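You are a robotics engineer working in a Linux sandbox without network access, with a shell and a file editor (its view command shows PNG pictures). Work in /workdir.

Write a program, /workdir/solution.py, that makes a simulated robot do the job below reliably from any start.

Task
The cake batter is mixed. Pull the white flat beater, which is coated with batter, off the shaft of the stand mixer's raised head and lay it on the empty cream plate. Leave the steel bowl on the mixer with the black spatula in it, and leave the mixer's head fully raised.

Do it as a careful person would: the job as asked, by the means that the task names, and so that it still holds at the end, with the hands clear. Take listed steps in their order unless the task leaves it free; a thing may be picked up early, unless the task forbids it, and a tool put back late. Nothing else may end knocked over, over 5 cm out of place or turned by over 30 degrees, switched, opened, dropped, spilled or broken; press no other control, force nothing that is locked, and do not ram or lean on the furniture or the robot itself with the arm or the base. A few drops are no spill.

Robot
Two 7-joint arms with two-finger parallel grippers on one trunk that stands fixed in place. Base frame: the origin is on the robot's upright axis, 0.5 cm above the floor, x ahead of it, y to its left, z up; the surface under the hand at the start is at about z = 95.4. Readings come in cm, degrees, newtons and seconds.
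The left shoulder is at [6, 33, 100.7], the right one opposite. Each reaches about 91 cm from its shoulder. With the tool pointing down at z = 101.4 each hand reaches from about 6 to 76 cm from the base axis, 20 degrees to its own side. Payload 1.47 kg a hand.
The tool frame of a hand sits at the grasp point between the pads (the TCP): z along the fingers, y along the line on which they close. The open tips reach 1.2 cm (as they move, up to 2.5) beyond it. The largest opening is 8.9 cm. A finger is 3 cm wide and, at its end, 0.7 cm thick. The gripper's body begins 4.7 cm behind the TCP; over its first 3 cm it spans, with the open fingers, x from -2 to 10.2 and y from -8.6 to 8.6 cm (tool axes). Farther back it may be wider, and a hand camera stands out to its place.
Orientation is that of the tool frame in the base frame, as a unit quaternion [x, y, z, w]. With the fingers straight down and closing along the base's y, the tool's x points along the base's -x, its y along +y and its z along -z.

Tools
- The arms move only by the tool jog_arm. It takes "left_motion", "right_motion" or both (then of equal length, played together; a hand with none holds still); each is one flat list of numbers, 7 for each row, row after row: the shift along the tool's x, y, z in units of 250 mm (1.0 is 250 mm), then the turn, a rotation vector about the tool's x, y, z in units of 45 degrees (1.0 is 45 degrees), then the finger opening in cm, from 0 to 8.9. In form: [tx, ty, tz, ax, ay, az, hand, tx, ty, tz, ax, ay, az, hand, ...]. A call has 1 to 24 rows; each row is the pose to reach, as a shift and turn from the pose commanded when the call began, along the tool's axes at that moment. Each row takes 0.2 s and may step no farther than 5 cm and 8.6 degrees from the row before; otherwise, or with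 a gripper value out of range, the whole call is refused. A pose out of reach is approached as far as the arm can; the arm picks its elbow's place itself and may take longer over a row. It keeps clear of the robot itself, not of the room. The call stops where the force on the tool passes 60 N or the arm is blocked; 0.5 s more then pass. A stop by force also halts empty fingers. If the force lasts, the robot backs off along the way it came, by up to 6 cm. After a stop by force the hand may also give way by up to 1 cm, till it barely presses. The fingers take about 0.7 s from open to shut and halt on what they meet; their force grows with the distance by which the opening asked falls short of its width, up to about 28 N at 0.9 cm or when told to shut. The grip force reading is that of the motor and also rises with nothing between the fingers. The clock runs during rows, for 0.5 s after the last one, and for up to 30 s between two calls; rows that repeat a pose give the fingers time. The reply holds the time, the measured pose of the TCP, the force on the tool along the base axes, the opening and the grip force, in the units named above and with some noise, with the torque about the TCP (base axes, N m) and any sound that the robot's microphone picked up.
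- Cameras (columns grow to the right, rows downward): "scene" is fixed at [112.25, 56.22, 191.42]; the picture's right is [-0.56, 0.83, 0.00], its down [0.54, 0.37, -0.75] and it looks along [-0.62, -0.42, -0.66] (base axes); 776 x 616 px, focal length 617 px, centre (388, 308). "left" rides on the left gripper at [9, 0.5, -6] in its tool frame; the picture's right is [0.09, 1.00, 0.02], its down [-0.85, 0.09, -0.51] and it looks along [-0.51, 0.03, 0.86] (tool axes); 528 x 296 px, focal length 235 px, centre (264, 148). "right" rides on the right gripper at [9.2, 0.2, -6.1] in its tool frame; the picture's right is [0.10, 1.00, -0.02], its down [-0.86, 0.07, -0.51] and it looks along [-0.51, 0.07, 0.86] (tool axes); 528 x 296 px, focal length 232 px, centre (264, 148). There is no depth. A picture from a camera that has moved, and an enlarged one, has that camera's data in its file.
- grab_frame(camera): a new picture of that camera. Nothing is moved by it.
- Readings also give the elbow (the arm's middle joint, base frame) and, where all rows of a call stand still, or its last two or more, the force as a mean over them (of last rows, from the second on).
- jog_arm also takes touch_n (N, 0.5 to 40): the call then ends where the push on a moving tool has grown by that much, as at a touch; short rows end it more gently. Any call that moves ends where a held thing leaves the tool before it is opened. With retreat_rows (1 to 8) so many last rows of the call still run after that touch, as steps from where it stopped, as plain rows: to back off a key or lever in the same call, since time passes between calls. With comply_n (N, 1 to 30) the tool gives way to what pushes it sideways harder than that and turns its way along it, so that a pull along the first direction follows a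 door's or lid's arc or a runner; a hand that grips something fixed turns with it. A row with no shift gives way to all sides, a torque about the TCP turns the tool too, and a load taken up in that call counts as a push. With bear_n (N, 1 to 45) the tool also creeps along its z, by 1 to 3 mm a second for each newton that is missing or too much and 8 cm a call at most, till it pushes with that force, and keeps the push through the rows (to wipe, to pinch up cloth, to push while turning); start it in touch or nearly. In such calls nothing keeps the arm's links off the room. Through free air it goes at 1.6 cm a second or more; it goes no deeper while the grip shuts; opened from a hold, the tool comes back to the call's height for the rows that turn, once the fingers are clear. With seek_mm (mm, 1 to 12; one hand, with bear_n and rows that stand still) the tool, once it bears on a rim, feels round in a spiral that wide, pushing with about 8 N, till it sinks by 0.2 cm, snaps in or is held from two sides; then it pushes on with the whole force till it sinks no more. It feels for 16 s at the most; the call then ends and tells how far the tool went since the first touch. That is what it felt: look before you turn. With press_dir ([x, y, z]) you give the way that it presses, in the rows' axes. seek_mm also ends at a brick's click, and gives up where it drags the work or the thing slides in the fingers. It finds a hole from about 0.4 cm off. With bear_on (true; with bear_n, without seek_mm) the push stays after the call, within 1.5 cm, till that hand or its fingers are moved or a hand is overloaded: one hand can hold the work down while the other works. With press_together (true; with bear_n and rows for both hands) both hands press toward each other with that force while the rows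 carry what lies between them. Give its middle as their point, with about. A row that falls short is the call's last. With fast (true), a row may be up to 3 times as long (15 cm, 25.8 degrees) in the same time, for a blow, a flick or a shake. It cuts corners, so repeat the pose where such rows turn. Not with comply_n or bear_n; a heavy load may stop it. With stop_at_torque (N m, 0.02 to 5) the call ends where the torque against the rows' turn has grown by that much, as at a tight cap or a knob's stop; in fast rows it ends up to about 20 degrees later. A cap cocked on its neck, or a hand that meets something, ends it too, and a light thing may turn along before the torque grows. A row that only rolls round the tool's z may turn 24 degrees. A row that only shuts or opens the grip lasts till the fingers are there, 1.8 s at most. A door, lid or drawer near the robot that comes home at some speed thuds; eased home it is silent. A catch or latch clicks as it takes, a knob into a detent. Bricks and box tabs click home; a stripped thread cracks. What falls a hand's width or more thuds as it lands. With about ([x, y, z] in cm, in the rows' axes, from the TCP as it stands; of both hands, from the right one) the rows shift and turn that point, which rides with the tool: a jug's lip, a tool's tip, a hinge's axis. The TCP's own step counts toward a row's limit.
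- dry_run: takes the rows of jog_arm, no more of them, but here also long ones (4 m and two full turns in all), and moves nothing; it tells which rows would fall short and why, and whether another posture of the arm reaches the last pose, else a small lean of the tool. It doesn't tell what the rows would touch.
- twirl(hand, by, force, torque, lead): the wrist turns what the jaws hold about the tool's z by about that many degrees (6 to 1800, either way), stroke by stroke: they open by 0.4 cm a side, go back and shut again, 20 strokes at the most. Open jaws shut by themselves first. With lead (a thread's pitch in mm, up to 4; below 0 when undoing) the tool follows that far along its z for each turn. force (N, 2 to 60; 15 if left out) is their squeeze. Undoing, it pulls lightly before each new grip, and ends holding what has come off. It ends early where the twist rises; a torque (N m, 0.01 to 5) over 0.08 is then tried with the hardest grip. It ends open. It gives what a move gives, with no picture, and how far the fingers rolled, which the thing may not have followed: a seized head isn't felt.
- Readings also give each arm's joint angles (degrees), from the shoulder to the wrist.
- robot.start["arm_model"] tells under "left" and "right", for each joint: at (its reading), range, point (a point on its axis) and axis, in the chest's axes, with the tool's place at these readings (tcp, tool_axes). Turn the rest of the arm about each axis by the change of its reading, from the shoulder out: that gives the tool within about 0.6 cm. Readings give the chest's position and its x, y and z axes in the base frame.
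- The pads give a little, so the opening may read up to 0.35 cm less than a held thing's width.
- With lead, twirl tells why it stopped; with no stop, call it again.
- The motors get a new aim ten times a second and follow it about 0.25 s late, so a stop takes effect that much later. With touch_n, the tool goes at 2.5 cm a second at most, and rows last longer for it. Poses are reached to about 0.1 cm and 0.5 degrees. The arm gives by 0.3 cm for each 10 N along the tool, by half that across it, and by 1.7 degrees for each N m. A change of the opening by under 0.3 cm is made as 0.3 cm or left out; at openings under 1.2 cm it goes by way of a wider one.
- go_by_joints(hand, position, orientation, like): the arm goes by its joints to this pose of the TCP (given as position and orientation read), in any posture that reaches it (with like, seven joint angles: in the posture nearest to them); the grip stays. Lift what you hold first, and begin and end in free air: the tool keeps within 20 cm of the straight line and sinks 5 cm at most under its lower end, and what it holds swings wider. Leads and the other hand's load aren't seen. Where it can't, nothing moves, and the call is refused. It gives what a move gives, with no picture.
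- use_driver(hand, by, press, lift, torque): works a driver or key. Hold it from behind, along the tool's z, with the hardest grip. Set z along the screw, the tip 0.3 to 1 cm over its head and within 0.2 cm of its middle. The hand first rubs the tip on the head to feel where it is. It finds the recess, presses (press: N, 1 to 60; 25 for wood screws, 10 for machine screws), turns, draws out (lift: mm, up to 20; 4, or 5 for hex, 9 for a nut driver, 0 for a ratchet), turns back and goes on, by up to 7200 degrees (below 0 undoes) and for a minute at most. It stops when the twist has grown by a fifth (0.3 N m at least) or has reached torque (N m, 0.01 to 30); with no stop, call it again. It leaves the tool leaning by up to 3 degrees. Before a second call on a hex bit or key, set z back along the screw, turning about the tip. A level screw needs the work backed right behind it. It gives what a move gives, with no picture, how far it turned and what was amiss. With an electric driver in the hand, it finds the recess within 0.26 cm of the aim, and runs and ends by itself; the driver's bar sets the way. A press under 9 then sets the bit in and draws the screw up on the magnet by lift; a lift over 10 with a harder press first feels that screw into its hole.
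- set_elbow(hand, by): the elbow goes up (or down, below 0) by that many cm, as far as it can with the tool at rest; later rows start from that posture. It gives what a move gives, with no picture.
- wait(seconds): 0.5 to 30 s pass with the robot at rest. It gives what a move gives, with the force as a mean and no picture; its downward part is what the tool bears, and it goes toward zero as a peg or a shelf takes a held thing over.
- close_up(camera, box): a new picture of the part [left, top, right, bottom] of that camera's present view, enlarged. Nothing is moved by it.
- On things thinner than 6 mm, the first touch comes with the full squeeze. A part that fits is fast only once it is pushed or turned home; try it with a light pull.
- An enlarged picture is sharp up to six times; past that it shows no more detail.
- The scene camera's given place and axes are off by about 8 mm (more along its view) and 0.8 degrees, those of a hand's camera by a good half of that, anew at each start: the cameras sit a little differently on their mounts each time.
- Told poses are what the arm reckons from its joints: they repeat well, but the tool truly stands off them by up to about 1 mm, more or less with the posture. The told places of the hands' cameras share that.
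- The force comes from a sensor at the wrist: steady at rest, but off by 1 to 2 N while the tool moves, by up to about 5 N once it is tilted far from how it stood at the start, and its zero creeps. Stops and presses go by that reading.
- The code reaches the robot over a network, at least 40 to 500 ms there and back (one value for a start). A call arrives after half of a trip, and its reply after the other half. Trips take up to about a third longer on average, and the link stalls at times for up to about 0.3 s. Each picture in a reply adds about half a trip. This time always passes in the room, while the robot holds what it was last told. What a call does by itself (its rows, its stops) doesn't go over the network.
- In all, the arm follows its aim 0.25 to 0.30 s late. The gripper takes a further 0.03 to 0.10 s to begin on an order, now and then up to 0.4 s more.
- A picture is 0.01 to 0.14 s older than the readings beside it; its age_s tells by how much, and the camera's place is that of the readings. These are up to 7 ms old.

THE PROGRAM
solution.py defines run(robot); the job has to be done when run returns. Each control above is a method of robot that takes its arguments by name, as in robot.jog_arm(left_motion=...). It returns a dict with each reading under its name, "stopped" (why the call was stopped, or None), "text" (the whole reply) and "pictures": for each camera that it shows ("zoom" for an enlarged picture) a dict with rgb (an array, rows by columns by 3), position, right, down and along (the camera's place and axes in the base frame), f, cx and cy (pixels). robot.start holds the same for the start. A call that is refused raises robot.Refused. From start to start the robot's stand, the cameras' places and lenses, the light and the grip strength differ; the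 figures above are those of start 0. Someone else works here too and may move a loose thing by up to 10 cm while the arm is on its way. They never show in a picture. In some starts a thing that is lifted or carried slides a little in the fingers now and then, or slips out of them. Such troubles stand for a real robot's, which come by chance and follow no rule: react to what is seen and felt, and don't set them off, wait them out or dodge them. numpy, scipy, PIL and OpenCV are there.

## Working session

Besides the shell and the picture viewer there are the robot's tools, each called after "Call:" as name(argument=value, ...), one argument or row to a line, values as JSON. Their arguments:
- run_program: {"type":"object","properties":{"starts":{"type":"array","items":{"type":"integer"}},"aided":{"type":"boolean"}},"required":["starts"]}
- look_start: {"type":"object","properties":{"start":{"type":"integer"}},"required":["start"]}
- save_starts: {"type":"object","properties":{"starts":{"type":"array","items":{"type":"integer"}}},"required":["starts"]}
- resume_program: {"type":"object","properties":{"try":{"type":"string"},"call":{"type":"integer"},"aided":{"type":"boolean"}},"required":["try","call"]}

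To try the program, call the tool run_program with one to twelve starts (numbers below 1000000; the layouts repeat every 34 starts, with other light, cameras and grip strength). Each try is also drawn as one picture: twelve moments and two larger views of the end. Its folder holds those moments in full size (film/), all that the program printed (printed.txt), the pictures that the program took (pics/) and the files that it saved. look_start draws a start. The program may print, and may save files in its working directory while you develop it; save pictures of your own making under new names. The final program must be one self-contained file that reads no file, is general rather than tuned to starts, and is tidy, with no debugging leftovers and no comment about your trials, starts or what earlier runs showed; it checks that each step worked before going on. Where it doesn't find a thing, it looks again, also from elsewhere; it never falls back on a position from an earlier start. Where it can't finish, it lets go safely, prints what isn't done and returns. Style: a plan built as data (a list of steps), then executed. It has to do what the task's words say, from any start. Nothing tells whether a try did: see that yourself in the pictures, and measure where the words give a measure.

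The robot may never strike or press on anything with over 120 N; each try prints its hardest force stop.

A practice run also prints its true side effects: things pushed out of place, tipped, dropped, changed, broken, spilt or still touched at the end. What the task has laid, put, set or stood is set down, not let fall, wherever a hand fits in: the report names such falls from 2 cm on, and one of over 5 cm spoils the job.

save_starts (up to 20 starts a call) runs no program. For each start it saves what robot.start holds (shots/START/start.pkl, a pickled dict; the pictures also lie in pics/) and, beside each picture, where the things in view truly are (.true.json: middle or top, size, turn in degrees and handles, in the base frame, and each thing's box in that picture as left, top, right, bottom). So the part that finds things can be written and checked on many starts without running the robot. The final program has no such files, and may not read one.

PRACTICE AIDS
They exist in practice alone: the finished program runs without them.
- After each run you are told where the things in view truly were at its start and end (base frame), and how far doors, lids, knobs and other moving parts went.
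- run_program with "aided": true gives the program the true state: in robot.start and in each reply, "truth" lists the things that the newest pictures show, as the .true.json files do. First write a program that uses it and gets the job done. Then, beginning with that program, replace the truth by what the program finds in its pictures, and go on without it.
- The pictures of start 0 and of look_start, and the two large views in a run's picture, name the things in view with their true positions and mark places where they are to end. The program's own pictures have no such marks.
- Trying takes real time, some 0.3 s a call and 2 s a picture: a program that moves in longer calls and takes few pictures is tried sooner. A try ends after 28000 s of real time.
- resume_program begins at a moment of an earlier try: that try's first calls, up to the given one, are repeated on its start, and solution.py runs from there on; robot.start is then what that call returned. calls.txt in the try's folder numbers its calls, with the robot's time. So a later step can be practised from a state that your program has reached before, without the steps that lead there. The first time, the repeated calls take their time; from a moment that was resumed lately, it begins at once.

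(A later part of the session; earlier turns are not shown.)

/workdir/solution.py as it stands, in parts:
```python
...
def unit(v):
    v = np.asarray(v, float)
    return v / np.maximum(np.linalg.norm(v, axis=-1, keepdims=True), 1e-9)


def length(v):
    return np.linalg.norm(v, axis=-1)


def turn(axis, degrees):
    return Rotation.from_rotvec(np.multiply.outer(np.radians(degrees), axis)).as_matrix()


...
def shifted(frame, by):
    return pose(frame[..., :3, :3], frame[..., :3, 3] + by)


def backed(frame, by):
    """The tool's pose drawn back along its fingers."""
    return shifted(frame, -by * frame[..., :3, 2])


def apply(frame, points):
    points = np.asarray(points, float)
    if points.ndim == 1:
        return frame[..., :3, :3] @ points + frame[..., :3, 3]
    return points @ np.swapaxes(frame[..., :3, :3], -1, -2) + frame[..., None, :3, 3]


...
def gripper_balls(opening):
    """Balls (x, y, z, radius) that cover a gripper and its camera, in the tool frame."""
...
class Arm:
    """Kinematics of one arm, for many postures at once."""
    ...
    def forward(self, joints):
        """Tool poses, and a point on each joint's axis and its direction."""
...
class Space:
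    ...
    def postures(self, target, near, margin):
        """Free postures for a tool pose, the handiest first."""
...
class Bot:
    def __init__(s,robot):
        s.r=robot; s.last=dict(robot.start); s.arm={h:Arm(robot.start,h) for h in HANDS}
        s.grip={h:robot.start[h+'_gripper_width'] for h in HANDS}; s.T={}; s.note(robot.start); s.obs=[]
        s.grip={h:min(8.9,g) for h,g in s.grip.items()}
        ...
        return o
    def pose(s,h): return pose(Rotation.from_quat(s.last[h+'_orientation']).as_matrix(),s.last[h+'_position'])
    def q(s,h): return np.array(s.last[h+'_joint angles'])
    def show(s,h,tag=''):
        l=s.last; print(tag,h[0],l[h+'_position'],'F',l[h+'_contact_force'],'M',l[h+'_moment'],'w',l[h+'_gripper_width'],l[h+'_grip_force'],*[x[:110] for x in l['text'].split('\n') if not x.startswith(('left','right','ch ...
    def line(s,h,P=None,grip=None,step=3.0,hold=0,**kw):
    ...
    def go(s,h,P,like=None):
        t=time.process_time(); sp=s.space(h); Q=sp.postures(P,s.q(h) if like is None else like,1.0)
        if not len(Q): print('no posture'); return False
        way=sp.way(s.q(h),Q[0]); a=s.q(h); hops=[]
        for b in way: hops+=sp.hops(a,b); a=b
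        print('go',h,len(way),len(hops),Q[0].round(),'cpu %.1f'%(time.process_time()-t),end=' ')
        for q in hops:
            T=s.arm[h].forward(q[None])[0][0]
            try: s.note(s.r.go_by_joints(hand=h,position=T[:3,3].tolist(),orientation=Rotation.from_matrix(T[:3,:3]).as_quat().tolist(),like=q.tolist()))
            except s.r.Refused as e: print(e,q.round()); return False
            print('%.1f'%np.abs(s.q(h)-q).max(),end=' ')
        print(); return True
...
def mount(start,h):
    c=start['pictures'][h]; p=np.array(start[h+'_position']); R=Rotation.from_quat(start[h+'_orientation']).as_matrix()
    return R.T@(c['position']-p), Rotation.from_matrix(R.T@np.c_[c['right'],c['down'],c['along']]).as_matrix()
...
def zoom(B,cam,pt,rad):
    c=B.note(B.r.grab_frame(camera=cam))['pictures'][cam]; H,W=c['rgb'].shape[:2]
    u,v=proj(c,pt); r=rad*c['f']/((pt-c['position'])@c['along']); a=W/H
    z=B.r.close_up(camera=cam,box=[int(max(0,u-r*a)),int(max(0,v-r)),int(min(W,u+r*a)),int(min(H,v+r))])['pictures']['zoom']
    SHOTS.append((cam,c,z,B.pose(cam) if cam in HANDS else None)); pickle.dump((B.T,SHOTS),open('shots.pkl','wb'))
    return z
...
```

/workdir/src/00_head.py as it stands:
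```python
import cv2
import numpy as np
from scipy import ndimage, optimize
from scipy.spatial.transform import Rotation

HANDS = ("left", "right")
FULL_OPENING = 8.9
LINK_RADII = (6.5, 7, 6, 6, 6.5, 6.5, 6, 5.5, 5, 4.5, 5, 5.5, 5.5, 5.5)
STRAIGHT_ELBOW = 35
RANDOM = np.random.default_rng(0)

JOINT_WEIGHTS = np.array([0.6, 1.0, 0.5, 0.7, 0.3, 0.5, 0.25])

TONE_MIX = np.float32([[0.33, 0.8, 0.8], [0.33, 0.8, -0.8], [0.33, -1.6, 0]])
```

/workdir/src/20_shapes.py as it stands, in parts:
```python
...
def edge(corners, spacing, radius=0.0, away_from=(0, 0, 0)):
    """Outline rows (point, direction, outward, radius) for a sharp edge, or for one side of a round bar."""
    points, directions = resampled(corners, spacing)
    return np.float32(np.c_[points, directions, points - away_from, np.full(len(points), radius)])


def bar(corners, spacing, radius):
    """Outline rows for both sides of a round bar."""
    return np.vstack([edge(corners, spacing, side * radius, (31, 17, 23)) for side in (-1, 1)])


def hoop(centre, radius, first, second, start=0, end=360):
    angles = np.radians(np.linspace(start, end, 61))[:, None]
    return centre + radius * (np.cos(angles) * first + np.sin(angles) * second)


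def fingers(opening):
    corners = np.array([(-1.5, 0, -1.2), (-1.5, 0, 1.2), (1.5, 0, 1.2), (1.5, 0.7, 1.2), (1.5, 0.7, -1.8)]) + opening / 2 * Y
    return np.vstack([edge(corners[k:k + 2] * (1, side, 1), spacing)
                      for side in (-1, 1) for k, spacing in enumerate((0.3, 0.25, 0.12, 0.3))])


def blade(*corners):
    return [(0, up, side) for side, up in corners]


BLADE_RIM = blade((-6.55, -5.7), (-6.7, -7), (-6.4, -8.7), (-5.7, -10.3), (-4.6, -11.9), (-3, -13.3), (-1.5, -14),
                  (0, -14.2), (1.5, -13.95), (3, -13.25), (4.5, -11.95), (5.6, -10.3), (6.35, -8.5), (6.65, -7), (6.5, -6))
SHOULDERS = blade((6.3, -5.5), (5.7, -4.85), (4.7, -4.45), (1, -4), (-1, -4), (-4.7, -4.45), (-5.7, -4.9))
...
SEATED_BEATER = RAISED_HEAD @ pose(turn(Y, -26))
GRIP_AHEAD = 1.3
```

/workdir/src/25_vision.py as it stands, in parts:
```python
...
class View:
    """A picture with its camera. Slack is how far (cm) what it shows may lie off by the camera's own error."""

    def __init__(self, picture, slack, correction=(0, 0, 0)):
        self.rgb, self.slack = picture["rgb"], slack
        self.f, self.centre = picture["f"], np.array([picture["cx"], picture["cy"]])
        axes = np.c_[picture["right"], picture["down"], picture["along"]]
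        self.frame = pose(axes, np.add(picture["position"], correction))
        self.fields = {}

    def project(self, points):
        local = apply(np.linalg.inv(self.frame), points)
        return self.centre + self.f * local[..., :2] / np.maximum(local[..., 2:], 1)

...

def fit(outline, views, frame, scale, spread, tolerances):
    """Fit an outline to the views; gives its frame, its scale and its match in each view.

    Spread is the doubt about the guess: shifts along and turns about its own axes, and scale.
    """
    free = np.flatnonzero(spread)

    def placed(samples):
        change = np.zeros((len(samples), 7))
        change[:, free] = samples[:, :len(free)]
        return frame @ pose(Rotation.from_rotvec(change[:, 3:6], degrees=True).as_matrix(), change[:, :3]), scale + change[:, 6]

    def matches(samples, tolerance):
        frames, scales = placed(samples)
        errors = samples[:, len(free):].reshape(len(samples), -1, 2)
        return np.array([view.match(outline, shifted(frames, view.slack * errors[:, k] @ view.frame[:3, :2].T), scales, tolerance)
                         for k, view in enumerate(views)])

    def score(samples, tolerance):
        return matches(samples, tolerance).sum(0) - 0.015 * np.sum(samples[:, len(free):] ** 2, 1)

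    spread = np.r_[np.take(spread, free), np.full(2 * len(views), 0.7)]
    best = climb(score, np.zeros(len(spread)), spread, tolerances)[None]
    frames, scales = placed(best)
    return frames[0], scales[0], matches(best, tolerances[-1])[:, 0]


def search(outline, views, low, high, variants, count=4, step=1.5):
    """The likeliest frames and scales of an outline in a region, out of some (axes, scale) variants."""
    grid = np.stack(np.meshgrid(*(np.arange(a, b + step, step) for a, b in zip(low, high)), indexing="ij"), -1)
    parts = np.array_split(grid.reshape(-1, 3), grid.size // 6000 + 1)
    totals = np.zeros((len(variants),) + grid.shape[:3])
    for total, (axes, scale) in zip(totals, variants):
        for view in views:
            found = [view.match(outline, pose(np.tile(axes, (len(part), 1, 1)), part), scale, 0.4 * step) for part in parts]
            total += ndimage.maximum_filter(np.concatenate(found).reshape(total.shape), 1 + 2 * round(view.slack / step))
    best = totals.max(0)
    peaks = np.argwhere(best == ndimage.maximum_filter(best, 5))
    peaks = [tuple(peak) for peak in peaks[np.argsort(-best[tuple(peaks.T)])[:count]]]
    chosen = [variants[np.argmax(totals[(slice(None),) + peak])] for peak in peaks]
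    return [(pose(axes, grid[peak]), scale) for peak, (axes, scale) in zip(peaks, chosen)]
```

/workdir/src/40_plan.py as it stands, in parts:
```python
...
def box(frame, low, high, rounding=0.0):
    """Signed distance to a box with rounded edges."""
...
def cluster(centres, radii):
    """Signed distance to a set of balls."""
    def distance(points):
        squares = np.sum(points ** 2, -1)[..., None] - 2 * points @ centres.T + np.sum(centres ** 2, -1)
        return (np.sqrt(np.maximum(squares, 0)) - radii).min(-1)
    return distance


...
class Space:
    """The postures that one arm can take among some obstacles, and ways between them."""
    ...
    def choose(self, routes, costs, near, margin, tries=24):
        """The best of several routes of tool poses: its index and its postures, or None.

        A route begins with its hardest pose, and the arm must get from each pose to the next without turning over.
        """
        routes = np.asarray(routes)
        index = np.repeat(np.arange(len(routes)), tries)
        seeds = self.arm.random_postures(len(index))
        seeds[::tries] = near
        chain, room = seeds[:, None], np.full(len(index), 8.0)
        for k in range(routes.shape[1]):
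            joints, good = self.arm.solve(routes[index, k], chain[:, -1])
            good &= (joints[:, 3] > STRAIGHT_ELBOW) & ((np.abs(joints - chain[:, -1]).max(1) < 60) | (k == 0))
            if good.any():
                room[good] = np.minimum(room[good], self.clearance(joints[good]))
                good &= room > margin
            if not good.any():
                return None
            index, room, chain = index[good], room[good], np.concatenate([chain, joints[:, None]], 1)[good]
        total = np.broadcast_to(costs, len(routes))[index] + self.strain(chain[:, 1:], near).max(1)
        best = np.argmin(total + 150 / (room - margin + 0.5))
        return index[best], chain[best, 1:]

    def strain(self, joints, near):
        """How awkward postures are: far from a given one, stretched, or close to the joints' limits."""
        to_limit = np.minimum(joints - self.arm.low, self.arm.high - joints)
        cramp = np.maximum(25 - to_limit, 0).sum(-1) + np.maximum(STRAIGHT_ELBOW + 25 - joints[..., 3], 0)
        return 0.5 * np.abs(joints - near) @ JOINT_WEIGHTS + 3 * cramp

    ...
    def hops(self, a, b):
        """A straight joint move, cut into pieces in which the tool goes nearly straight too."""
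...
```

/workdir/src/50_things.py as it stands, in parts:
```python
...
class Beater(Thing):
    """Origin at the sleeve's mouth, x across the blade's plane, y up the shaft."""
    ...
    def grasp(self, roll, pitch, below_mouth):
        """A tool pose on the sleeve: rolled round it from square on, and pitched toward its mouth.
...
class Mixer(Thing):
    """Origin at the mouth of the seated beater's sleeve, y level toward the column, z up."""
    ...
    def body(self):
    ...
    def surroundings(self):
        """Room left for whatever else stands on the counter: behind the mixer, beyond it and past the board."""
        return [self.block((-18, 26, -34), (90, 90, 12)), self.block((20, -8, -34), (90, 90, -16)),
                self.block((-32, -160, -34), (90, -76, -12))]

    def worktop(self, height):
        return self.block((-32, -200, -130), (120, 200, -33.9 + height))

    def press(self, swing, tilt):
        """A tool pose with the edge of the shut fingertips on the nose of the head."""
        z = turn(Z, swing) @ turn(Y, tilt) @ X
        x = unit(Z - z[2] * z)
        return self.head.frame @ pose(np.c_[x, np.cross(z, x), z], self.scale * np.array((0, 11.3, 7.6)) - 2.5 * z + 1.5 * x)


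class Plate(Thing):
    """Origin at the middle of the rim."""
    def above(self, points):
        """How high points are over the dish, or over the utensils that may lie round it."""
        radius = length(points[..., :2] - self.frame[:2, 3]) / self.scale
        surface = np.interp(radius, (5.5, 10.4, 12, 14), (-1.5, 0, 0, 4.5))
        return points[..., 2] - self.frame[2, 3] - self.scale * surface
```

View /workdir/dev/m1.png

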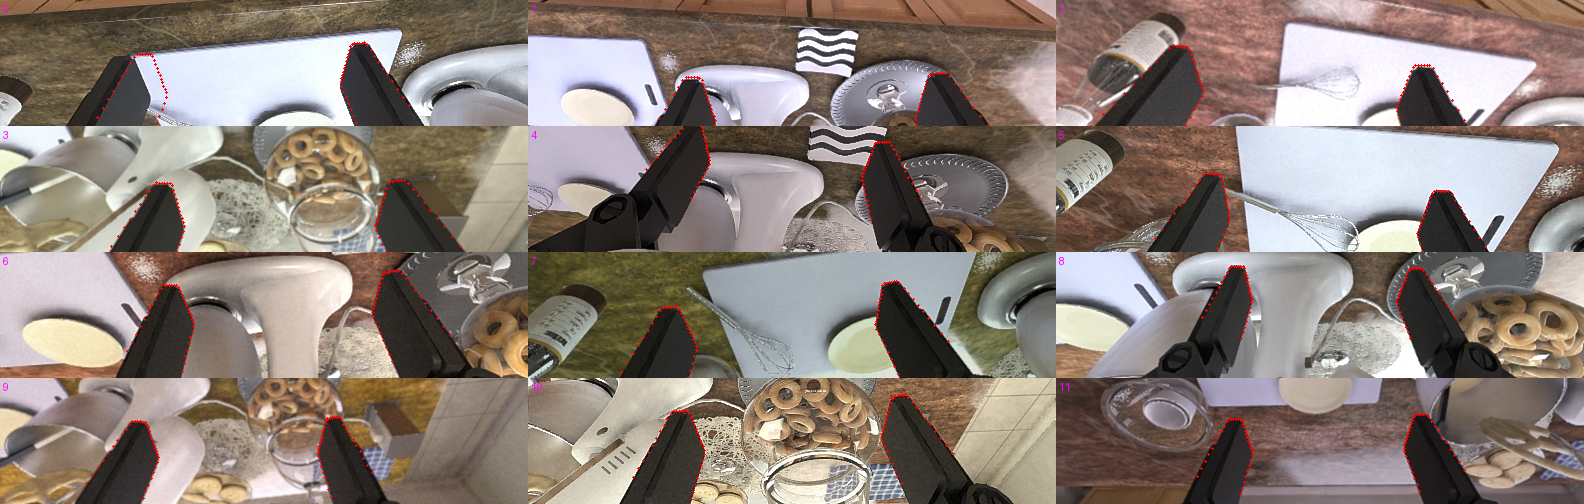

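```bash
cd /workdir; python3 - <<'E'
s=open('src/20_shapes.py').read()
a=s.index("def fingers("); b=s.index("def blade(")
s=s[:a]+'''def moved(frame, outline):
    rows = outline[:, :9].reshape(-1, 3, 3) @ frame[:3, :3].T
    rows[:, 0] += frame[:3, 3]
    return np.float32(np.c_[rows.reshape(-1, 9), outline[:, 9]])


'''+s[b:]
s=s.rstrip('\n')+'''
FINGER = np.array([(-1.45, 4.45, -1.2), (-1.45, 4.45, 1.2), (1.45, 4.45, 1.2), (1.45, 5.15, 1.25), (1.45, 5.35, -1.8)])

FINGERS_OUTLINE = np.vstack([edge(FINGER[k:k + 2] * (1, side, 1), spacing)
                             for side in (-1, 1) for k, spacing in enumerate((0.3, 0.25, 0.12, 0.3))])


def beater_outline(spacing):
    return np.vstack([
        edge(BLADE_RIM, spacing, 0.5, (0, -8, 0)), edge(BLADE_RIM[-3:], spacing, -0.5, (0, -8, 0)),
        bar(SHOULDERS[:4], spacing, 0.33), bar(SHOULDERS[4:], spacing, 0.33),
        bar(blade((0, -0.4), (0, -3)), spacing * 0.7, 0.95), bar(blade((0, -4.5), (0, -5.9)), spacing, 0.4),
        bar(blade((1.4, -8.5), (4, -10.1)), spacing, 0.58), edge(blade((-0.9, -0.25), (0.9, -0.25)), spacing * 0.7),
        edge(blade((-4.2, -7.75), (-2, -8.1), (-0.7, -7.7)), spacing)])


def head_outline(spacing):
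    stripe = [(-5.85, 5.9, -17), (-5.85, 5.9, -2.7), (-5.85, 7.5, -2.7), (-5.85, 7.5, -17)]
    return np.vstack([edge(hoop((0, up, 1.55), radius, Z, -X, -10, 160), spacing)
                      for up, radius in ((1.6, 3.5), (3.2, 4.8), (5, 4.9))] + [edge(stripe, 2 * spacing)])


def mixer_outline(spacing):
    return np.vstack([moved(SEATED_BEATER, beater_outline(spacing)), edge(hoop((0, -7.7, -12.2), 11, X, Y), 1.6 * spacing)])


def plate_outline(spacing):
    return edge(hoop((0, 0, 0), 10.4, X, Y), spacing)


'''
open('src/20_shapes.py','w').write(s)
s=open('src/25_vision.py').read()
s=s.replace("def fit(outline, views, frame, scale, spread, tolerances):","def fit(outline, views, frame, scale, spread, tolerances, about=None):")
s=s.replace("shifts along and turns about its own axes, and scale.","shifts along and turns about some axes (its own if none), and scale.")
s=s.replace("""    free = np.flatnonzero(spread)
""","""    free, about = np.flatnonzero(spread), frame if about is None else about
    within = np.linalg.inv(about) @ frame
""")
s=s.replace("""        return frame @ pose(Rotation.from_rotvec(change[:, 3:6], degrees=True).as_matrix(), change[:, :3]), scale + change[:, 6]
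""","""        motion = pose(Rotation.from_rotvec(change[:, 3:6], degrees=True).as_matrix(), change[:, :3])
        return about @ motion @ within, scale + change[:, 6]
""")
s=s.replace("""    def __init__(self, picture, slack, correction=(0, 0, 0)):""","""    def __init__(self, picture, slack, correction=np.eye(4)):""").replace("""self.frame = pose(axes, np.add(picture["position"], correction))""","""self.frame = correction @ pose(axes, picture["position"])""")
s=s.replace('''def search(''','''def best_fit(outline, views, guesses, spread, tolerances, about=None):
    fits = [fit(outline, views, frame, scale, spread, tolerances, about) for frame, scale in guesses]
    return max(fits, key=lambda found: found[2].sum())


def search(''')
open('src/25_vision.py','w').write(s)
E
cat > src/60_robot.py <<'E'
# ---------------------------------------------------------------- the robot

class Trouble(Exception):
    """A step did not work."""


class Slipped(Trouble):
    """The beater has left the fingers."""


class Link:
    """Makes the robot's calls and keeps its latest readings."""

    def __init__(self, robot):
        self.robot, self.readings = robot, dict(robot.start)

    def call(self, control, **arguments):
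        try:
            reply = getattr(self.robot, control)(**arguments)
        except self.robot.Refused as refusal:
            raise Trouble(f"{control} was refused: {refusal}") from None
        self.readings.update(reply)
        return reply


class Camera:
    def __init__(self, link, name, slack):
        self.link, self.name, self.slack = link, name, slack

    def correction(self):
        return np.eye(4)

    def look(self, at=None, radius=0):
        """A new view: the whole picture, or a close-up of a ball round a point if that is in sight."""
        whole = View(self.link.call("grab_frame", camera=self.name)["pictures"][self.name], self.slack, self.correction())
        if at is None:
            return whole
        size, middle = np.array(whole.rgb.shape[1::-1]), whole.project(at)
        half = np.abs(whole.project(at + radius * np.vstack([np.eye(3), -np.eye(3)])) - middle).max() * size / size[1]
        if np.any(middle < 0) or np.any(middle > size) or half[1] > 0.4 * size[1]:
            return whole
        middle = np.clip(middle, half, size - half)
        reply = self.link.call("close_up", camera=self.name, box=[int(v) for v in (*(middle - half), *(middle + half))])
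        return View(reply["pictures"]["zoom"], self.slack, self.correction())


class Hand(Camera):
    """An arm with its gripper and camera."""

    def __init__(self, link, name):
        super().__init__(link, name, 0.6)
        self.arm, self.opening, self.held = Arm(link.readings, name), FULL_OPENING, None
        self.mount = View(link.robot.start["pictures"][name], 0, np.linalg.inv(self.pose))
        self.finger_views, self.offset = [self.mount], np.zeros(3)

    def reading(self, what):
        return np.array(self.link.readings[f"{self.name}_{what}"], float)

    @property
    def pose(self):
        return pose(Rotation.from_quat(self.reading("orientation")).as_matrix(), self.reading("position"))

    @property
    def joints(self):
        return self.reading("joint angles")

    def carried(self):
        return np.vstack([gripper_balls(self.reading("gripper_width"))] + ([self.held.balls()] if self.held else []))

    def shape(self, postures=None):
        """The arm as an obstacle, as it stands or in some postures."""
        centres, radii = self.arm.balls(self.joints[None] if postures is None else postures, self.carried())
        return cluster(centres.reshape(-1, 3), np.tile(radii, len(centres)))

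    def correction(self):
        return pose(place=self.pose[:3, :3] @ self.offset)

    def calibrate(self):
        """Find where the camera truly sits from where it sees the open fingers."""
        picture = self.link.call("grab_frame", camera=self.name)["pictures"][self.name]
        self.finger_views.append(View(picture, 0, np.linalg.inv(self.pose)))
        guesses = [(pose(place=k * self.mount.frame[:3, 2]), 1) for k in (-1, -0.5, 0, 0.5, 1)]
        frame, _, match = best_fit(FINGERS_OUTLINE, self.finger_views, guesses, (0.3, 0.3, 0.3, 0, 0, 0, 0), (0.2, 0.1, 0.05))
        if match.max() > 0.6:
            self.offset, self.slack = -frame[:3, 3], 0.25

    def act(self, control, **arguments):
        reply = self.link.call(control, **arguments)
        if self.held and self.reading("gripper_width") < 0.3:
            self.held = None
            raise Slipped("the beater slipped out of the fingers")
        return reply

    def rows(self, shifts, turns=(0, 0, 0), **options):
        """One jog; shifts (cm) and turns (degrees) are in the tool's axes."""
        shifts = np.array(shifts, float)
        table = np.c_[shifts / 25, np.broadcast_to(turns, shifts.shape) / 45, np.full(len(shifts), self.opening)]
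        return self.act("jog_arm", **{f"{self.name}_motion": table.ravel().tolist()}, **options)

    def glide(self, target, step=2.5, **options):
        """Go straight to a pose; tells whether something stopped the hand."""
        for _ in range(6):
            change = np.linalg.inv(self.pose) @ target
            twist = Rotation.from_matrix(change[:3, :3]).as_rotvec(degrees=True)
            count = int(max(length(change[:3, 3]) / step, length(twist) / min(7, 5 * step))) + 1
            shares = np.arange(1, min(count, 24) + 1)[:, None] / count
            if self.rows(shares * change[:3, 3], shares * twist, **options)["stopped"]:
                return True
            if count <= 24:
                break
        return False

    def reach(self, target, step=2.5, **options):
        if self.glide(target, step, **options) or length(self.pose[:3, 3] - target[:3, 3]) > 1:
            raise Trouble(f"the {self.name} hand did not get where it was sent")

    def nudge(self, by):
        """Shift the commanded pose a little (base axes), then rest to feel the force."""
        return self.rows(np.outer((0.5, 1, 1, 1, 1), by @ self.pose[:3, :3]))

    def force(self):
        self.act("wait", seconds=0.5)
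        return self.reading("contact_force")

    def set_fingers(self, opening, **options):
        self.opening = opening
        self.rows(np.zeros((3, 3)), **options)

    def travel(self, space, goal):
        """Go to a posture along a free way, in short hops so that the arm keeps to that way."""
        for attempt in range(5):
            way = space.way(self.joints, goal, 3.0 + attempt % 3)
            if way is None:
                continue
            for hop in [hop for a, b in zip([self.joints] + way, way) for hop in space.hops(a, b)]:
                self.hop(hop)
                if np.abs(self.joints - hop).max() > 20:
                    break
            else:
                return
        raise Trouble(f"the {self.name} arm found no free way")

    def hop(self, joints):
        tool = self.arm.forward(joints[None])[0][0]
        try:
            stopped = self.act("go_by_joints", hand=self.name, position=tool[:3, 3].tolist(), like=joints.tolist(),
                               orientation=Rotation.from_matrix(tool[:3, :3]).as_quat().tolist())["stopped"]
        except Slipped:
            raise
        except Trouble:
            stopped = self.glide(tool)
        if stopped:
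            raise Trouble(f"the {self.name} arm met something")

    def vantages(self, eyes, target):
        """Tool poses that put the camera at one of the eyes, facing the target, any way up."""
        poses = []
        for eye in eyes:
            along = unit(np.subtract(target, eye))
            right = unit(np.cross(along, Z))
            rolled = np.c_[right, np.cross(along, right), along] @ turn(Z, (-30, 0, 30, 150, 180, 210))
            poses += list(pose(rolled, eye) @ np.linalg.inv(self.mount.frame))
        return np.array(poses)[:, None]


E
cat > src/70_job.py <<'E'
# ---------------------------------------------------------------- the job

class Job:
    def __init__(self, robot):
        self.link = Link(robot)
        self.scene = Camera(self.link, "scene", 1.5)
        self.left, self.right = Hand(self.link, "left"), Hand(self.link, "right")
        self.taker, self.helper = self.right, self.left
        self.mixer = self.plate = self.beater = self.grip = self.pull_postures = self.laying = None

    # ---- moving about

    def obstacles(self):
        if self.mixer is None:
            return [box(pose(), (20, -200, 0), (200, 200, 108)), box(pose(), (42, -200, 0), (200, 200, 152))]
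        found = self.mixer.body() + self.mixer.surroundings() + [self.mixer.worktop(7)]
        if not self.taker.held:
            balls = self.beater.balls()
            found.append(cluster(balls[:, :3], balls[:, 3]))
        return found

    def other(self, hand):
        return self.left if hand is self.right else self.right

    def space(self, hand):
        return Space(hand.arm, hand.carried(), self.obstacles() + [self.other(hand).shape()])

    def face(self, hand, target, eyes):
        """Bring a hand's camera to one of the eyes, the first ones being the better; tells whether it got there."""
        space, routes = self.space(hand), hand.vantages(eyes, target)
        choice = space.choose(routes, np.repeat(15 * np.arange(len(eyes)), len(routes) // len(eyes)), hand.joints, 2.5)
        if choice:
            hand.travel(space, choice[1][0])
            hand.force()
        return bool(choice)

    # ---- finding things

    def find_mixer(self):
        headings = [(turn(Z, heading), 0.96) for heading in (-8, 8, 24)]
        for height, aside in ((134, 0), (145, 8), (126, -8)):
            for hand, y in ((self.right, -18), (self.left, 24)):
                self.face(hand, (62, 15 + aside, 118), [(x, y + aside, height + up) for x in (24, 28, 20) for up in (0, 5)])
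                hand.calibrate()
            views = [self.left.look(), self.right.look(), self.scene.look()]
            guesses = search(mixer_outline(2.5), views, (40, -10, 105), (92, 50, 145), headings, 6)
            frame, scale, match = best_fit(mixer_outline(1), views, guesses, (1, 1, 1, 0, 0, 6, 0.05), (1, 0.5, 0.25))
            if match.mean() > 0.3:
                self.mixer = Mixer(frame, scale)
                self.measure_mixer((self.left, self.right, self.scene))
                return
        raise Trouble("the mixer was not found")

    def measure_mixer(self, cameras):
        views = [camera.look(self.mixer.at(0, -6, -6), 13) for camera in cameras]
        guesses = [(self.mixer.frame, self.mixer.scale)] * 3
        frame, scale, match = best_fit(mixer_outline(0.6), views, guesses, (0.4, 0.4, 0.4, 0, 0, 2, 0.015), (0.3, 0.15, 0.1))
        if match.mean() < 0.3:
            raise Trouble("the mixer is not where it was seen")
        self.mixer = Mixer(frame, scale)
        self.beater = self.mixer.seated

    def spot_plate(self, views):
        x, y, _ = self.mixer.frame[:3, 3]
        sizes = [(np.eye(3), self.mixer.scale * k) for k in (0.95, 1.05)]
        guesses = search(plate_outline(2), views, (x - 25, y - 72, self.mixer.counter + 2),
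                         (x + 35, y - 24, self.mixer.counter + 4), sizes)
        frame, scale, match = best_fit(plate_outline(1), views, guesses, (1, 1, 0.6, 0, 0, 0, 0.03), (1, 0.5, 0.25))
        if match.mean() > 0.3:
            self.plate = Plate(frame, scale)
        return match.mean() > 0.3

    def find_plate(self):
        for aside in (0, -15, 15):
            middle = self.mixer.at(3, -44, -31)
            self.face(self.right, middle, [middle + (-back, aside, up) for back in (32, 40, 48) for up in (36, 42)])
            self.right.calibrate()
            if self.spot_plate([self.right.look(), self.scene.look()]):
                return
        raise Trouble("the plate was not found")

    # ---- taking the beater off

    def pull_route(self, grasp):
        off = shifted(grasp, -PULL_LENGTH * self.mixer.up_shaft)
        return [grasp, backed(grasp, 7), backed(grasp, 15), backed(grasp, 7), off, shifted(off, self.lift())]

    def lift(self):
        return self.mixer.frame[:3, :3] @ (0, -2, 6)

    def choose_grip(self):
        grips = [(roll, pitch, 1.3) for roll in range(18, 67, 8) for pitch in range(15, 50, 6)]
        space = Space(self.right.arm, gripper_balls(APPROACH_OPENING), self.obstacles()[:-1])
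        choice = space.choose([self.pull_route(self.beater.grasp(*grip)) for grip in grips],
                              [2 * roll + 2 * abs(pitch - 25) for roll, pitch, _ in grips], self.right.joints, 0.8)
        if choice is None:
            raise Trouble("the beater is out of reach")
        self.grip, self.pull_postures = grips[choice[0]], choice[1]

    def steady_head(self):
        hand, mixer = self.helper, self.mixer
        hand.set_fingers(0)
        leans = [(swing, tilt) for swing in (-30, -15, 0, 15, 30) for tilt in (9, 16, 24, 32)]
        routes = [[shifted(mixer.press(*lean), k * mixer.to_nose) for k in (3.5, 6)] for lean in leans]
        space = Space(hand.arm, hand.carried(), self.obstacles() + [self.taker.shape(self.pull_postures[:5])])
        choice = space.choose(routes, [abs(swing) + abs(tilt - 24) for swing, tilt in leans], hand.joints, 1.0)
        if choice is None:
            raise Trouble("the mixer's head is out of reach")
        hand.travel(self.space(hand), choice[1][1])
        hand.reach(routes[choice[0]][0])
        rest = hand.force()
        if not hand.glide(shifted(hand.pose, -5 * mixer.to_nose), 0.25, touch_n=5):
            raise Trouble("the fingers did not meet the mixer's head")
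        wanted = STEADY_FORCE * unit(mixer.to_nose - 0.2 * mixer.up_shaft)
        for _ in range(8):
            lacking = wanted - (hand.reading("contact_force") - rest)
            if length(lacking) < 4:
                return
            hand.nudge(-lacking / STIFFNESS)
        if lacking @ mixer.to_nose > STEADY_FORCE / 2:
            raise Trouble("the mixer's head gives way")

    def grip_sleeve(self):
        hand = self.taker
        hand.travel(self.space(hand), self.pull_postures[2])
        hand.force()
        hand.calibrate()
        views = [hand.look(self.beater.middle(), 10)]
        self.measure_seated(views)
        hand.opening = APPROACH_OPENING
        hand.reach(backed(self.beater.grasp(*self.grip), 5))
        hand.force()
        views.append(hand.look())
        self.measure_seated(views)
        hand.reach(self.beater.grasp(*self.grip), 0.5, touch_n=6)
        self.rest = hand.force()
        hand.set_fingers(0)
        if abs(hand.reading("gripper_width") - 2 * self.beater.scale) > 0.4:
            raise Trouble("the fingers did not close on the sleeve")

    def measure_seated(self, views):
        for view in views:
            view.slack = 0.08
        guesses = [(self.beater.frame, self.beater.scale)] * 3
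        frame, scale, match = best_fit(beater_outline(0.5), views, guesses, (0.4, 0.4, 0.4, 0, 2, 0, 0), (0.3, 0.15, 0.08))
        if match.mean() < 0.25:
            raise Trouble("the beater is not where it was seen")
        self.beater = Beater(frame, scale)

    def pull(self):
        hand, up = self.taker, self.mixer.up_shaft
        began = hand.pose
        hand.held = Beater(np.linalg.inv(began) @ self.beater.frame, self.beater.scale)
        for _ in range(16):
            load, left = hand.reading("contact_force") - self.rest, PULL_LENGTH + (hand.pose - began)[:3, 3] @ up
            if left < 0.2 or load @ up > 48:
                break
            hand.nudge((load - (load @ up) * up) / (1.5 * STIFFNESS) - min(left, 0.45) * up)
        if load @ up > 4:
            raise Trouble("the beater did not come off")

    def release_head(self):
        hand = self.helper
        hand.nudge(0.8 * self.mixer.to_nose)
        hand.reach(backed(shifted(hand.pose, 4 * self.mixer.to_nose), 2), 1.5)
        hand.glide(backed(hand.pose, 10))

    def lift_clear(self):
        self.taker.reach(shifted(self.taker.pose, self.lift()), 0.5, touch_n=8)
        self.measure_held((self.taker, self.scene))

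    def measure_held(self, cameras):
        """See how the beater sits in the fingers: it may have rolled, swung or slid between the pads."""
        hand, held = self.taker, self.taker.held
        views = [camera.look(apply(hand.pose, held.middle()), 12) for camera in cameras]
        up = unit(held.frame[:3, 1] * (1, 0, 1))
        pinch = hand.pose @ pose(np.c_[np.cross(up, Y), up, Y], GRIP_AHEAD * Z)
        within = np.linalg.inv(pinch) @ hand.pose @ held.frame
        guesses = [(pinch @ pose(turn(Z, swing) @ turn(Y, roll)) @ within, held.scale)
                   for swing in (-20, 0, 20) for roll in (-40, -20, 0, 20, 40)]
        frame, _, match = best_fit(beater_outline(0.8), views, guesses, (0.4, 0.4, 0.05, 1, 8, 8, 0), (0.8, 0.4, 0.15), pinch)
        if match.mean() > 0.2:
            hand.held = Beater(np.linalg.inv(hand.pose) @ frame, held.scale)

    # ---- laying it on the plate

    def choose_laying(self):
        """The tool pose at which the beater just meets the plate, and a posture for hovering over it."""
        hand, held, plate = self.taker, self.taker.held, self.plate
        face_up = turn(Y, 90 * np.sign(held.frame[2, 0]))
        to_tool = np.linalg.inv(shifted(held.frame, held.middle() - held.frame[:3, 3]))
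        beater, gripper = held.balls(), gripper_balls(2 * held.scale + 1)
        inward = unit((hand.arm.points[0] - plate.frame[:3, 3]) * (1, 1, 0))
        options = []
        for heading, nod, bank, short in product(range(0, 360, 15), (0, 5), (-12, 0, 12), (0, 1.5, 3)):
            tool = pose(turn(Z, heading) @ turn(X, nod) @ turn(Y, bank) @ face_up, plate.frame[:3, 3] + short * inward) @ to_tool
            beater_gap, gripper_gap = (plate.above(apply(tool, b[:, :3])) - b[:, 3] for b in (beater, gripper))
            sink = min(beater_gap.min(), gripper_gap.min())
            fall = max(0.4 * plate.scale - sink, 0)
            if tool[:3, 2] @ inward < 0.3:
                options.append((60 * fall + 40 * short, shifted(tool, -sink * Z)))
        options.sort(key=lambda option: option[0])
        space = Space(hand.arm, hand.carried()[:3], self.mixer.body() + self.mixer.surroundings() + [self.mixer.worktop(6)])
        for first in range(0, len(options), 80):
            costs, tools = zip(*options[first:first + 80])
            choice = space.choose([[tool, shifted(tool, HOVER * Z)] for tool in tools], np.array(costs), hand.joints, 1.0, 10)
            if choice:
                return tools[choice[0]], choice[1][1]
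        raise Trouble("the plate is out of reach")

    def carry(self):
        self.laying, hover = self.choose_laying()
        self.taker.travel(self.space(self.taker), hover)

    def watch_plate(self):
        hand, middle = self.helper, self.plate.frame[:3, 3]
        home = unit((hand.arm.points[0] - middle) * (1, 1, 0))
        hand.set_fingers(FULL_OPENING)
        self.face(hand, middle + 4 * Z, [middle + far * turn(Z, aside) @ home + up * Z
                                         for far in (30, 40, 50, 60) for aside, up in ((0, 40), (15, 36), (-15, 36))])

    def line_up(self):
        cameras = (self.taker, self.helper, self.scene)
        self.measure_held(cameras)
        self.spot_plate([camera.look() for camera in cameras[1:]])
        self.carry()

    def lay(self):
        hand = self.taker
        hand.reach(shifted(self.laying, 3 * Z), 0.5, touch_n=6)
        if not hand.glide(shifted(self.laying, -2.5 * Z), 0.25, touch_n=4):
            raise Trouble("the plate was not felt")
        self.beater = Beater(hand.pose @ hand.held.frame, hand.held.scale)
        hand.held = None
        hand.opening = 2 * self.beater.scale + 1
        hand.nudge(0.2 * Z)
        hand.reach(backed(hand.pose, 4), 1)
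        hand.reach(shifted(backed(hand.pose, 4), 8 * Z))

    def check(self):
        self.taker.set_fingers(FULL_OPENING)
        views = [camera.look(self.plate.frame[:3, 3], 14) for camera in (self.taker, self.helper, self.scene)]
        frame, scale, match = best_fit(beater_outline(0.8), views, [(self.beater.frame, self.beater.scale)] * 4, (1, 1, 1, 8, 8, 8, 0), (0.8, 0.4, 0.15))
        self.beater = Beater(frame, scale)


PLAN = [
    ("find the mixer", Job.find_mixer),
    ("find the plate", Job.find_plate),
    ("choose the grip", Job.choose_grip),
    ("steady the head", Job.steady_head),
    ("grip the beater's sleeve", Job.grip_sleeve),
    ("pull the beater off", Job.pull),
    ("let go of the head", Job.release_head),
    ("lift the beater clear", Job.lift_clear),
    ("carry it to the plate", Job.carry),
    ("watch", Job.watch_plate),
    ("line up", Job.line_up),
    ("lay", Job.lay),
    ("check", Job.check),
]


def run(robot):
    job = Job(robot)
    for name, step in PLAN:
        try:
            step(job)
        except Trouble as trouble:
            print("not done:", name, trouble)
            return
E
python3 - <<'E'
s=open('/workdir/src/00_head.py').read()
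s="from itertools import product\n\n"+s.rstrip('\n')+"""
APPROACH_OPENING = 4.5
PULL_LENGTH = 3.0
STEADY_FORCE = 18
STIFFNESS = 35
HOVER = 10


"""
open('/workdir/src/00_head.py','w').write(s)
s=open('/workdir/src/40_plan.py').read()
s=s.replace("""        total = np.broadcast_to(costs, len(routes))[index] + self.strain(chain[:, 1:], near).max(1)
""","""        elbow_height = self.arm.forward(chain[:, 1])[1][:, 3, 2]
        total = np.broadcast_to(costs, len(routes))[index] + self.strain(chain[:, 1:], near).max(1) - 4 * elbow_height
""")
open('/workdir/src/40_plan.py','w').write(s)
E
cat > dev/wrap.py <<'E'


# ======== dev logging
import pickle, time
DEV = dict(T={}, fits=[], log=open('dev_log.txt', 'w'), step='')
def dlog(*a):
    print(*a, file=DEV['log'], flush=True)
np.set_printoptions(precision=2, suppress=True, linewidth=200)
_call = Link.call
def call(self, control, **a):
    try: r = _call(self, control, **a)
    except Trouble as e:
        dlog('   REFUSED', e, a.get('like')); raise
    DEV['n'] = DEV.get('n', 0) + 1
    for t in r.get('truth') or []: DEV['T'][t['name']] = t
    h = a.get('hand') or ('left' if 'left_motion' in a else 'right' if 'right_motion' in a else None)
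    extra = [x[:130] for x in r['text'].split('\n') if not x.startswith(('left_', 'right_', 'chest', 't:', 'left joints', 'right joints')) and 'of its own' not in x]
    if control == 'go_by_joints':
        d = np.abs(np.array(r[h + '_joint angles']) - a['like']).max()
        dlog('   .', DEV['n'], 'JUMP' if d > 15 else 'hop', h, '%.0f' % d, np.round(a['like']), r[h + '_position'], r[h + '_gripper_width'], *extra)
    elif control == 'jog_arm':
        dlog('   ', DEV['n'], h[0], r[h + '_position'], 'F', r[h + '_contact_force'], 'M', r[h + '_moment'], 'w', r[h + '_gripper_width'], r[h + '_grip_force'], *extra)
    elif extra and control == 'wait': dlog('   wait', *extra)
    return r
Link.call = call
_best_fit = best_fit
def best_fit(outline, views, guesses, spread, tolerances, about=None):
    r = _best_fit(outline, views, guesses, spread, tolerances, about)
    import sys
    who = sys._getframe(1).f_code.co_name; T = DEV['T']; err = ''
    if 'mixer' in who and 'flat beater' in T:
        m = Mixer(r[0], r[1]); b = T['flat beater']
        err = (m.head.frame[:3, :3].T @ (m.seated.middle() - b['centre']), 'hd %.1f' % (np.degrees(np.arctan2(r[0][1, 0], r[0][0, 0])) - b['yaw'] + 48), 's %.3f' % (r[1] / b['size'][2] * 15.03))
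    elif 'plate' in who:
        err = (r[0][:3, 3],)
        if 'cream side plate' in T:
            p = T['cream side plate']; err = (r[0][:3, 3] - [*p['centre'][:2], p['foot_top_z'][1]], 's %.3f' % (r[1] / p['size'][0] * 21))
    elif who == 'calibrate': err = (r[0][:3, 3],)
    elif 'head' not in who:
        F = r[0]; err = (Beater(F, r[1]).middle(), 'n', F[:3, 0])
        if 'flat beater' in T:
            b = T['flat beater']
            err = (F[:3, :3].T @ (Beater(F, r[1]).middle() - b['centre']), 'tilt %.1f' % (np.degrees(np.arccos(-F[2, 1])) - b['tilt']), 'yaw %.1f' % ((np.degrees(np.arctan2(-F[1, 2], -F[0, 2])) - b['yaw'] + 180) % 360 - 180))
    dlog('  FIT', who, r[2], *err)
    DEV['fits'].append(dict(who=who, step=DEV['step'], views=[dict(rgb=v.rgb, slack=v.slack, f=v.f, centre=v.centre, frame=v.frame) for v in views], result=r, T=dict(T), guesses=guesses, about=about, readings={k: v for k, v in DEV['job'].link.readings.items() if k not in ('pictures', 'truth')}))
    return r
def logged(name, step):
    def f(job, *a, **k):
        DEV['step'] = name; DEV['job'] = job; t = time.process_time(); dlog('STEP', name, 't', job.link.readings['t'])
        try: return step(job, *a, **k)
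        except Trouble as e:
            dlog('  TROUBLE', e); raise
        finally:
            dlog('  cpu %.1f' % (time.process_time() - t), job.grip if 'grip' in name else '')
            pickle.dump(DEV['fits'], open('fits.pkl', 'wb'))
    return f
for _n in [n for n, v in globals().items() if isinstance(v, list) and v and isinstance(v[0], tuple) and isinstance(v[0][0], str) and callable(v[0][1])]:
    globals()[_n][:] = [(type(s)(s[0], logged(s[0], s[1]), *s[2:]) if hasattr(s, '_fields') else (s[0], logged(s[0], s[1]))) for s in globals()[_n]]
E
cat > build.sh <<'E'
#!/bin/sh
cd /workdir; cat src/*.py > solution.py; for f in "$@"; do cat dev/$f.py >> solution.py; done; python3 -m py_compile solution.py
E
chmod +x build.sh; ./build.sh wrap
```

```text
(no output)
```

Call:
run_program(
  starts=[0],
  aided=true,
)

```text
start 0: the program ran to its end; ended at 0 s after 0 calls; force stops 0; side effects: none; picture: runs/011_start0/film.png
truly, at the start (base frame, cm): flat beater middle [63.8, 20.5, 125.2], turned 52.0 degrees; cream side plate middle [73.4, -16.1, 97.6], turned -33.0 degrees; vanilla bottle cap middle [44.3, -61.0, 113.9], turned 82.0 degrees; vanilla bottle middle [44.3, -61.0, 104.8], turned 82.0 degrees; mixer head middle [62.4, 39.1, 128.5], turned to 57.0 degrees (shut 0.0, open 57.0); ring biscuit middle [56.5, 67.5, 112.6], turned 13.0 degrees; wire whisk middle [64.2, -40.0, 98.2], turned 80.0 degrees; plastic chopping board middle [62.2, -21.3, 96.0], turned 87.0 degrees; ring biscuit middle [59.1, 64.6, 112.0], turned 51.0 degrees; ring biscuit middle [55.8, 72.1, 111.9], turned -7.0 degrees; glass jar lid middle [64.3, 71.0, 130.3], turned 86.0 degrees; ring biscuit middle [56.1, 68.1, 109.0], turned -144.0 degrees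; ring biscuit middle [58.0, 68.7, 110.6], turned 73.0 degrees; ring biscuit middle [61.2, 64.8, 110.7], turned 116.0 degrees; ring biscuit middle [60.9, 68.9, 112.3], turned 82.0 degrees; ring biscuit middle [62.7, 61.3, 111.4], turned -149.0 degrees
truly, at the end (base frame, cm): flat beater middle [63.8, 20.5, 125.2], turned 52.0 degrees; cream side plate middle [73.4, -16.1, 97.6], turned -33.0 degrees; vanilla bottle cap middle [44.3, -61.0, 113.9], turned 82.0 degrees; vanilla bottle middle [44.3, -61.0, 104.8], turned 82.0 degrees; mixer head middle [62.4, 39.1, 128.5], turned to 57.0 degrees (shut 0.0, open 57.0); ring biscuit middle [56.5, 67.5, 112.6], turned 13.0 degrees; wire whisk middle [64.2, -40.0, 98.2], turned 80.0 degrees; plastic chopping board middle [62.2, -21.3, 96.0], turned 87.0 degrees; ring biscuit middle [59.1, 64.6, 112.0], turned 51.0 degrees; ring biscuit middle [55.8, 72.1, 111.9], turned -7.0 degrees; glass jar lid middle [64.3, 71.0, 130.3], turned 86.0 degrees; ring biscuit middle [56.1, 68.1, 109.0], turned -144.0 degrees; ring biscuit middle [58.0, 68.7, 110.6], turned 73.0 degrees; ring biscuit middle [61.2, 64.8, 110.7], turned 116.0 degrees; ring biscuit middle [60.9, 68.9, 112.3], turned 82.0 degrees; ring biscuit middle [62.7, 61.3, 111.4], turned -149.0 degrees
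truly, parts that move: mixer head turns from 0 (shut) to 57 (open) degrees: 57 at the start, 57 to 57 on the way, 57 at the end
not done: find the mixer the right arm found no free way
```

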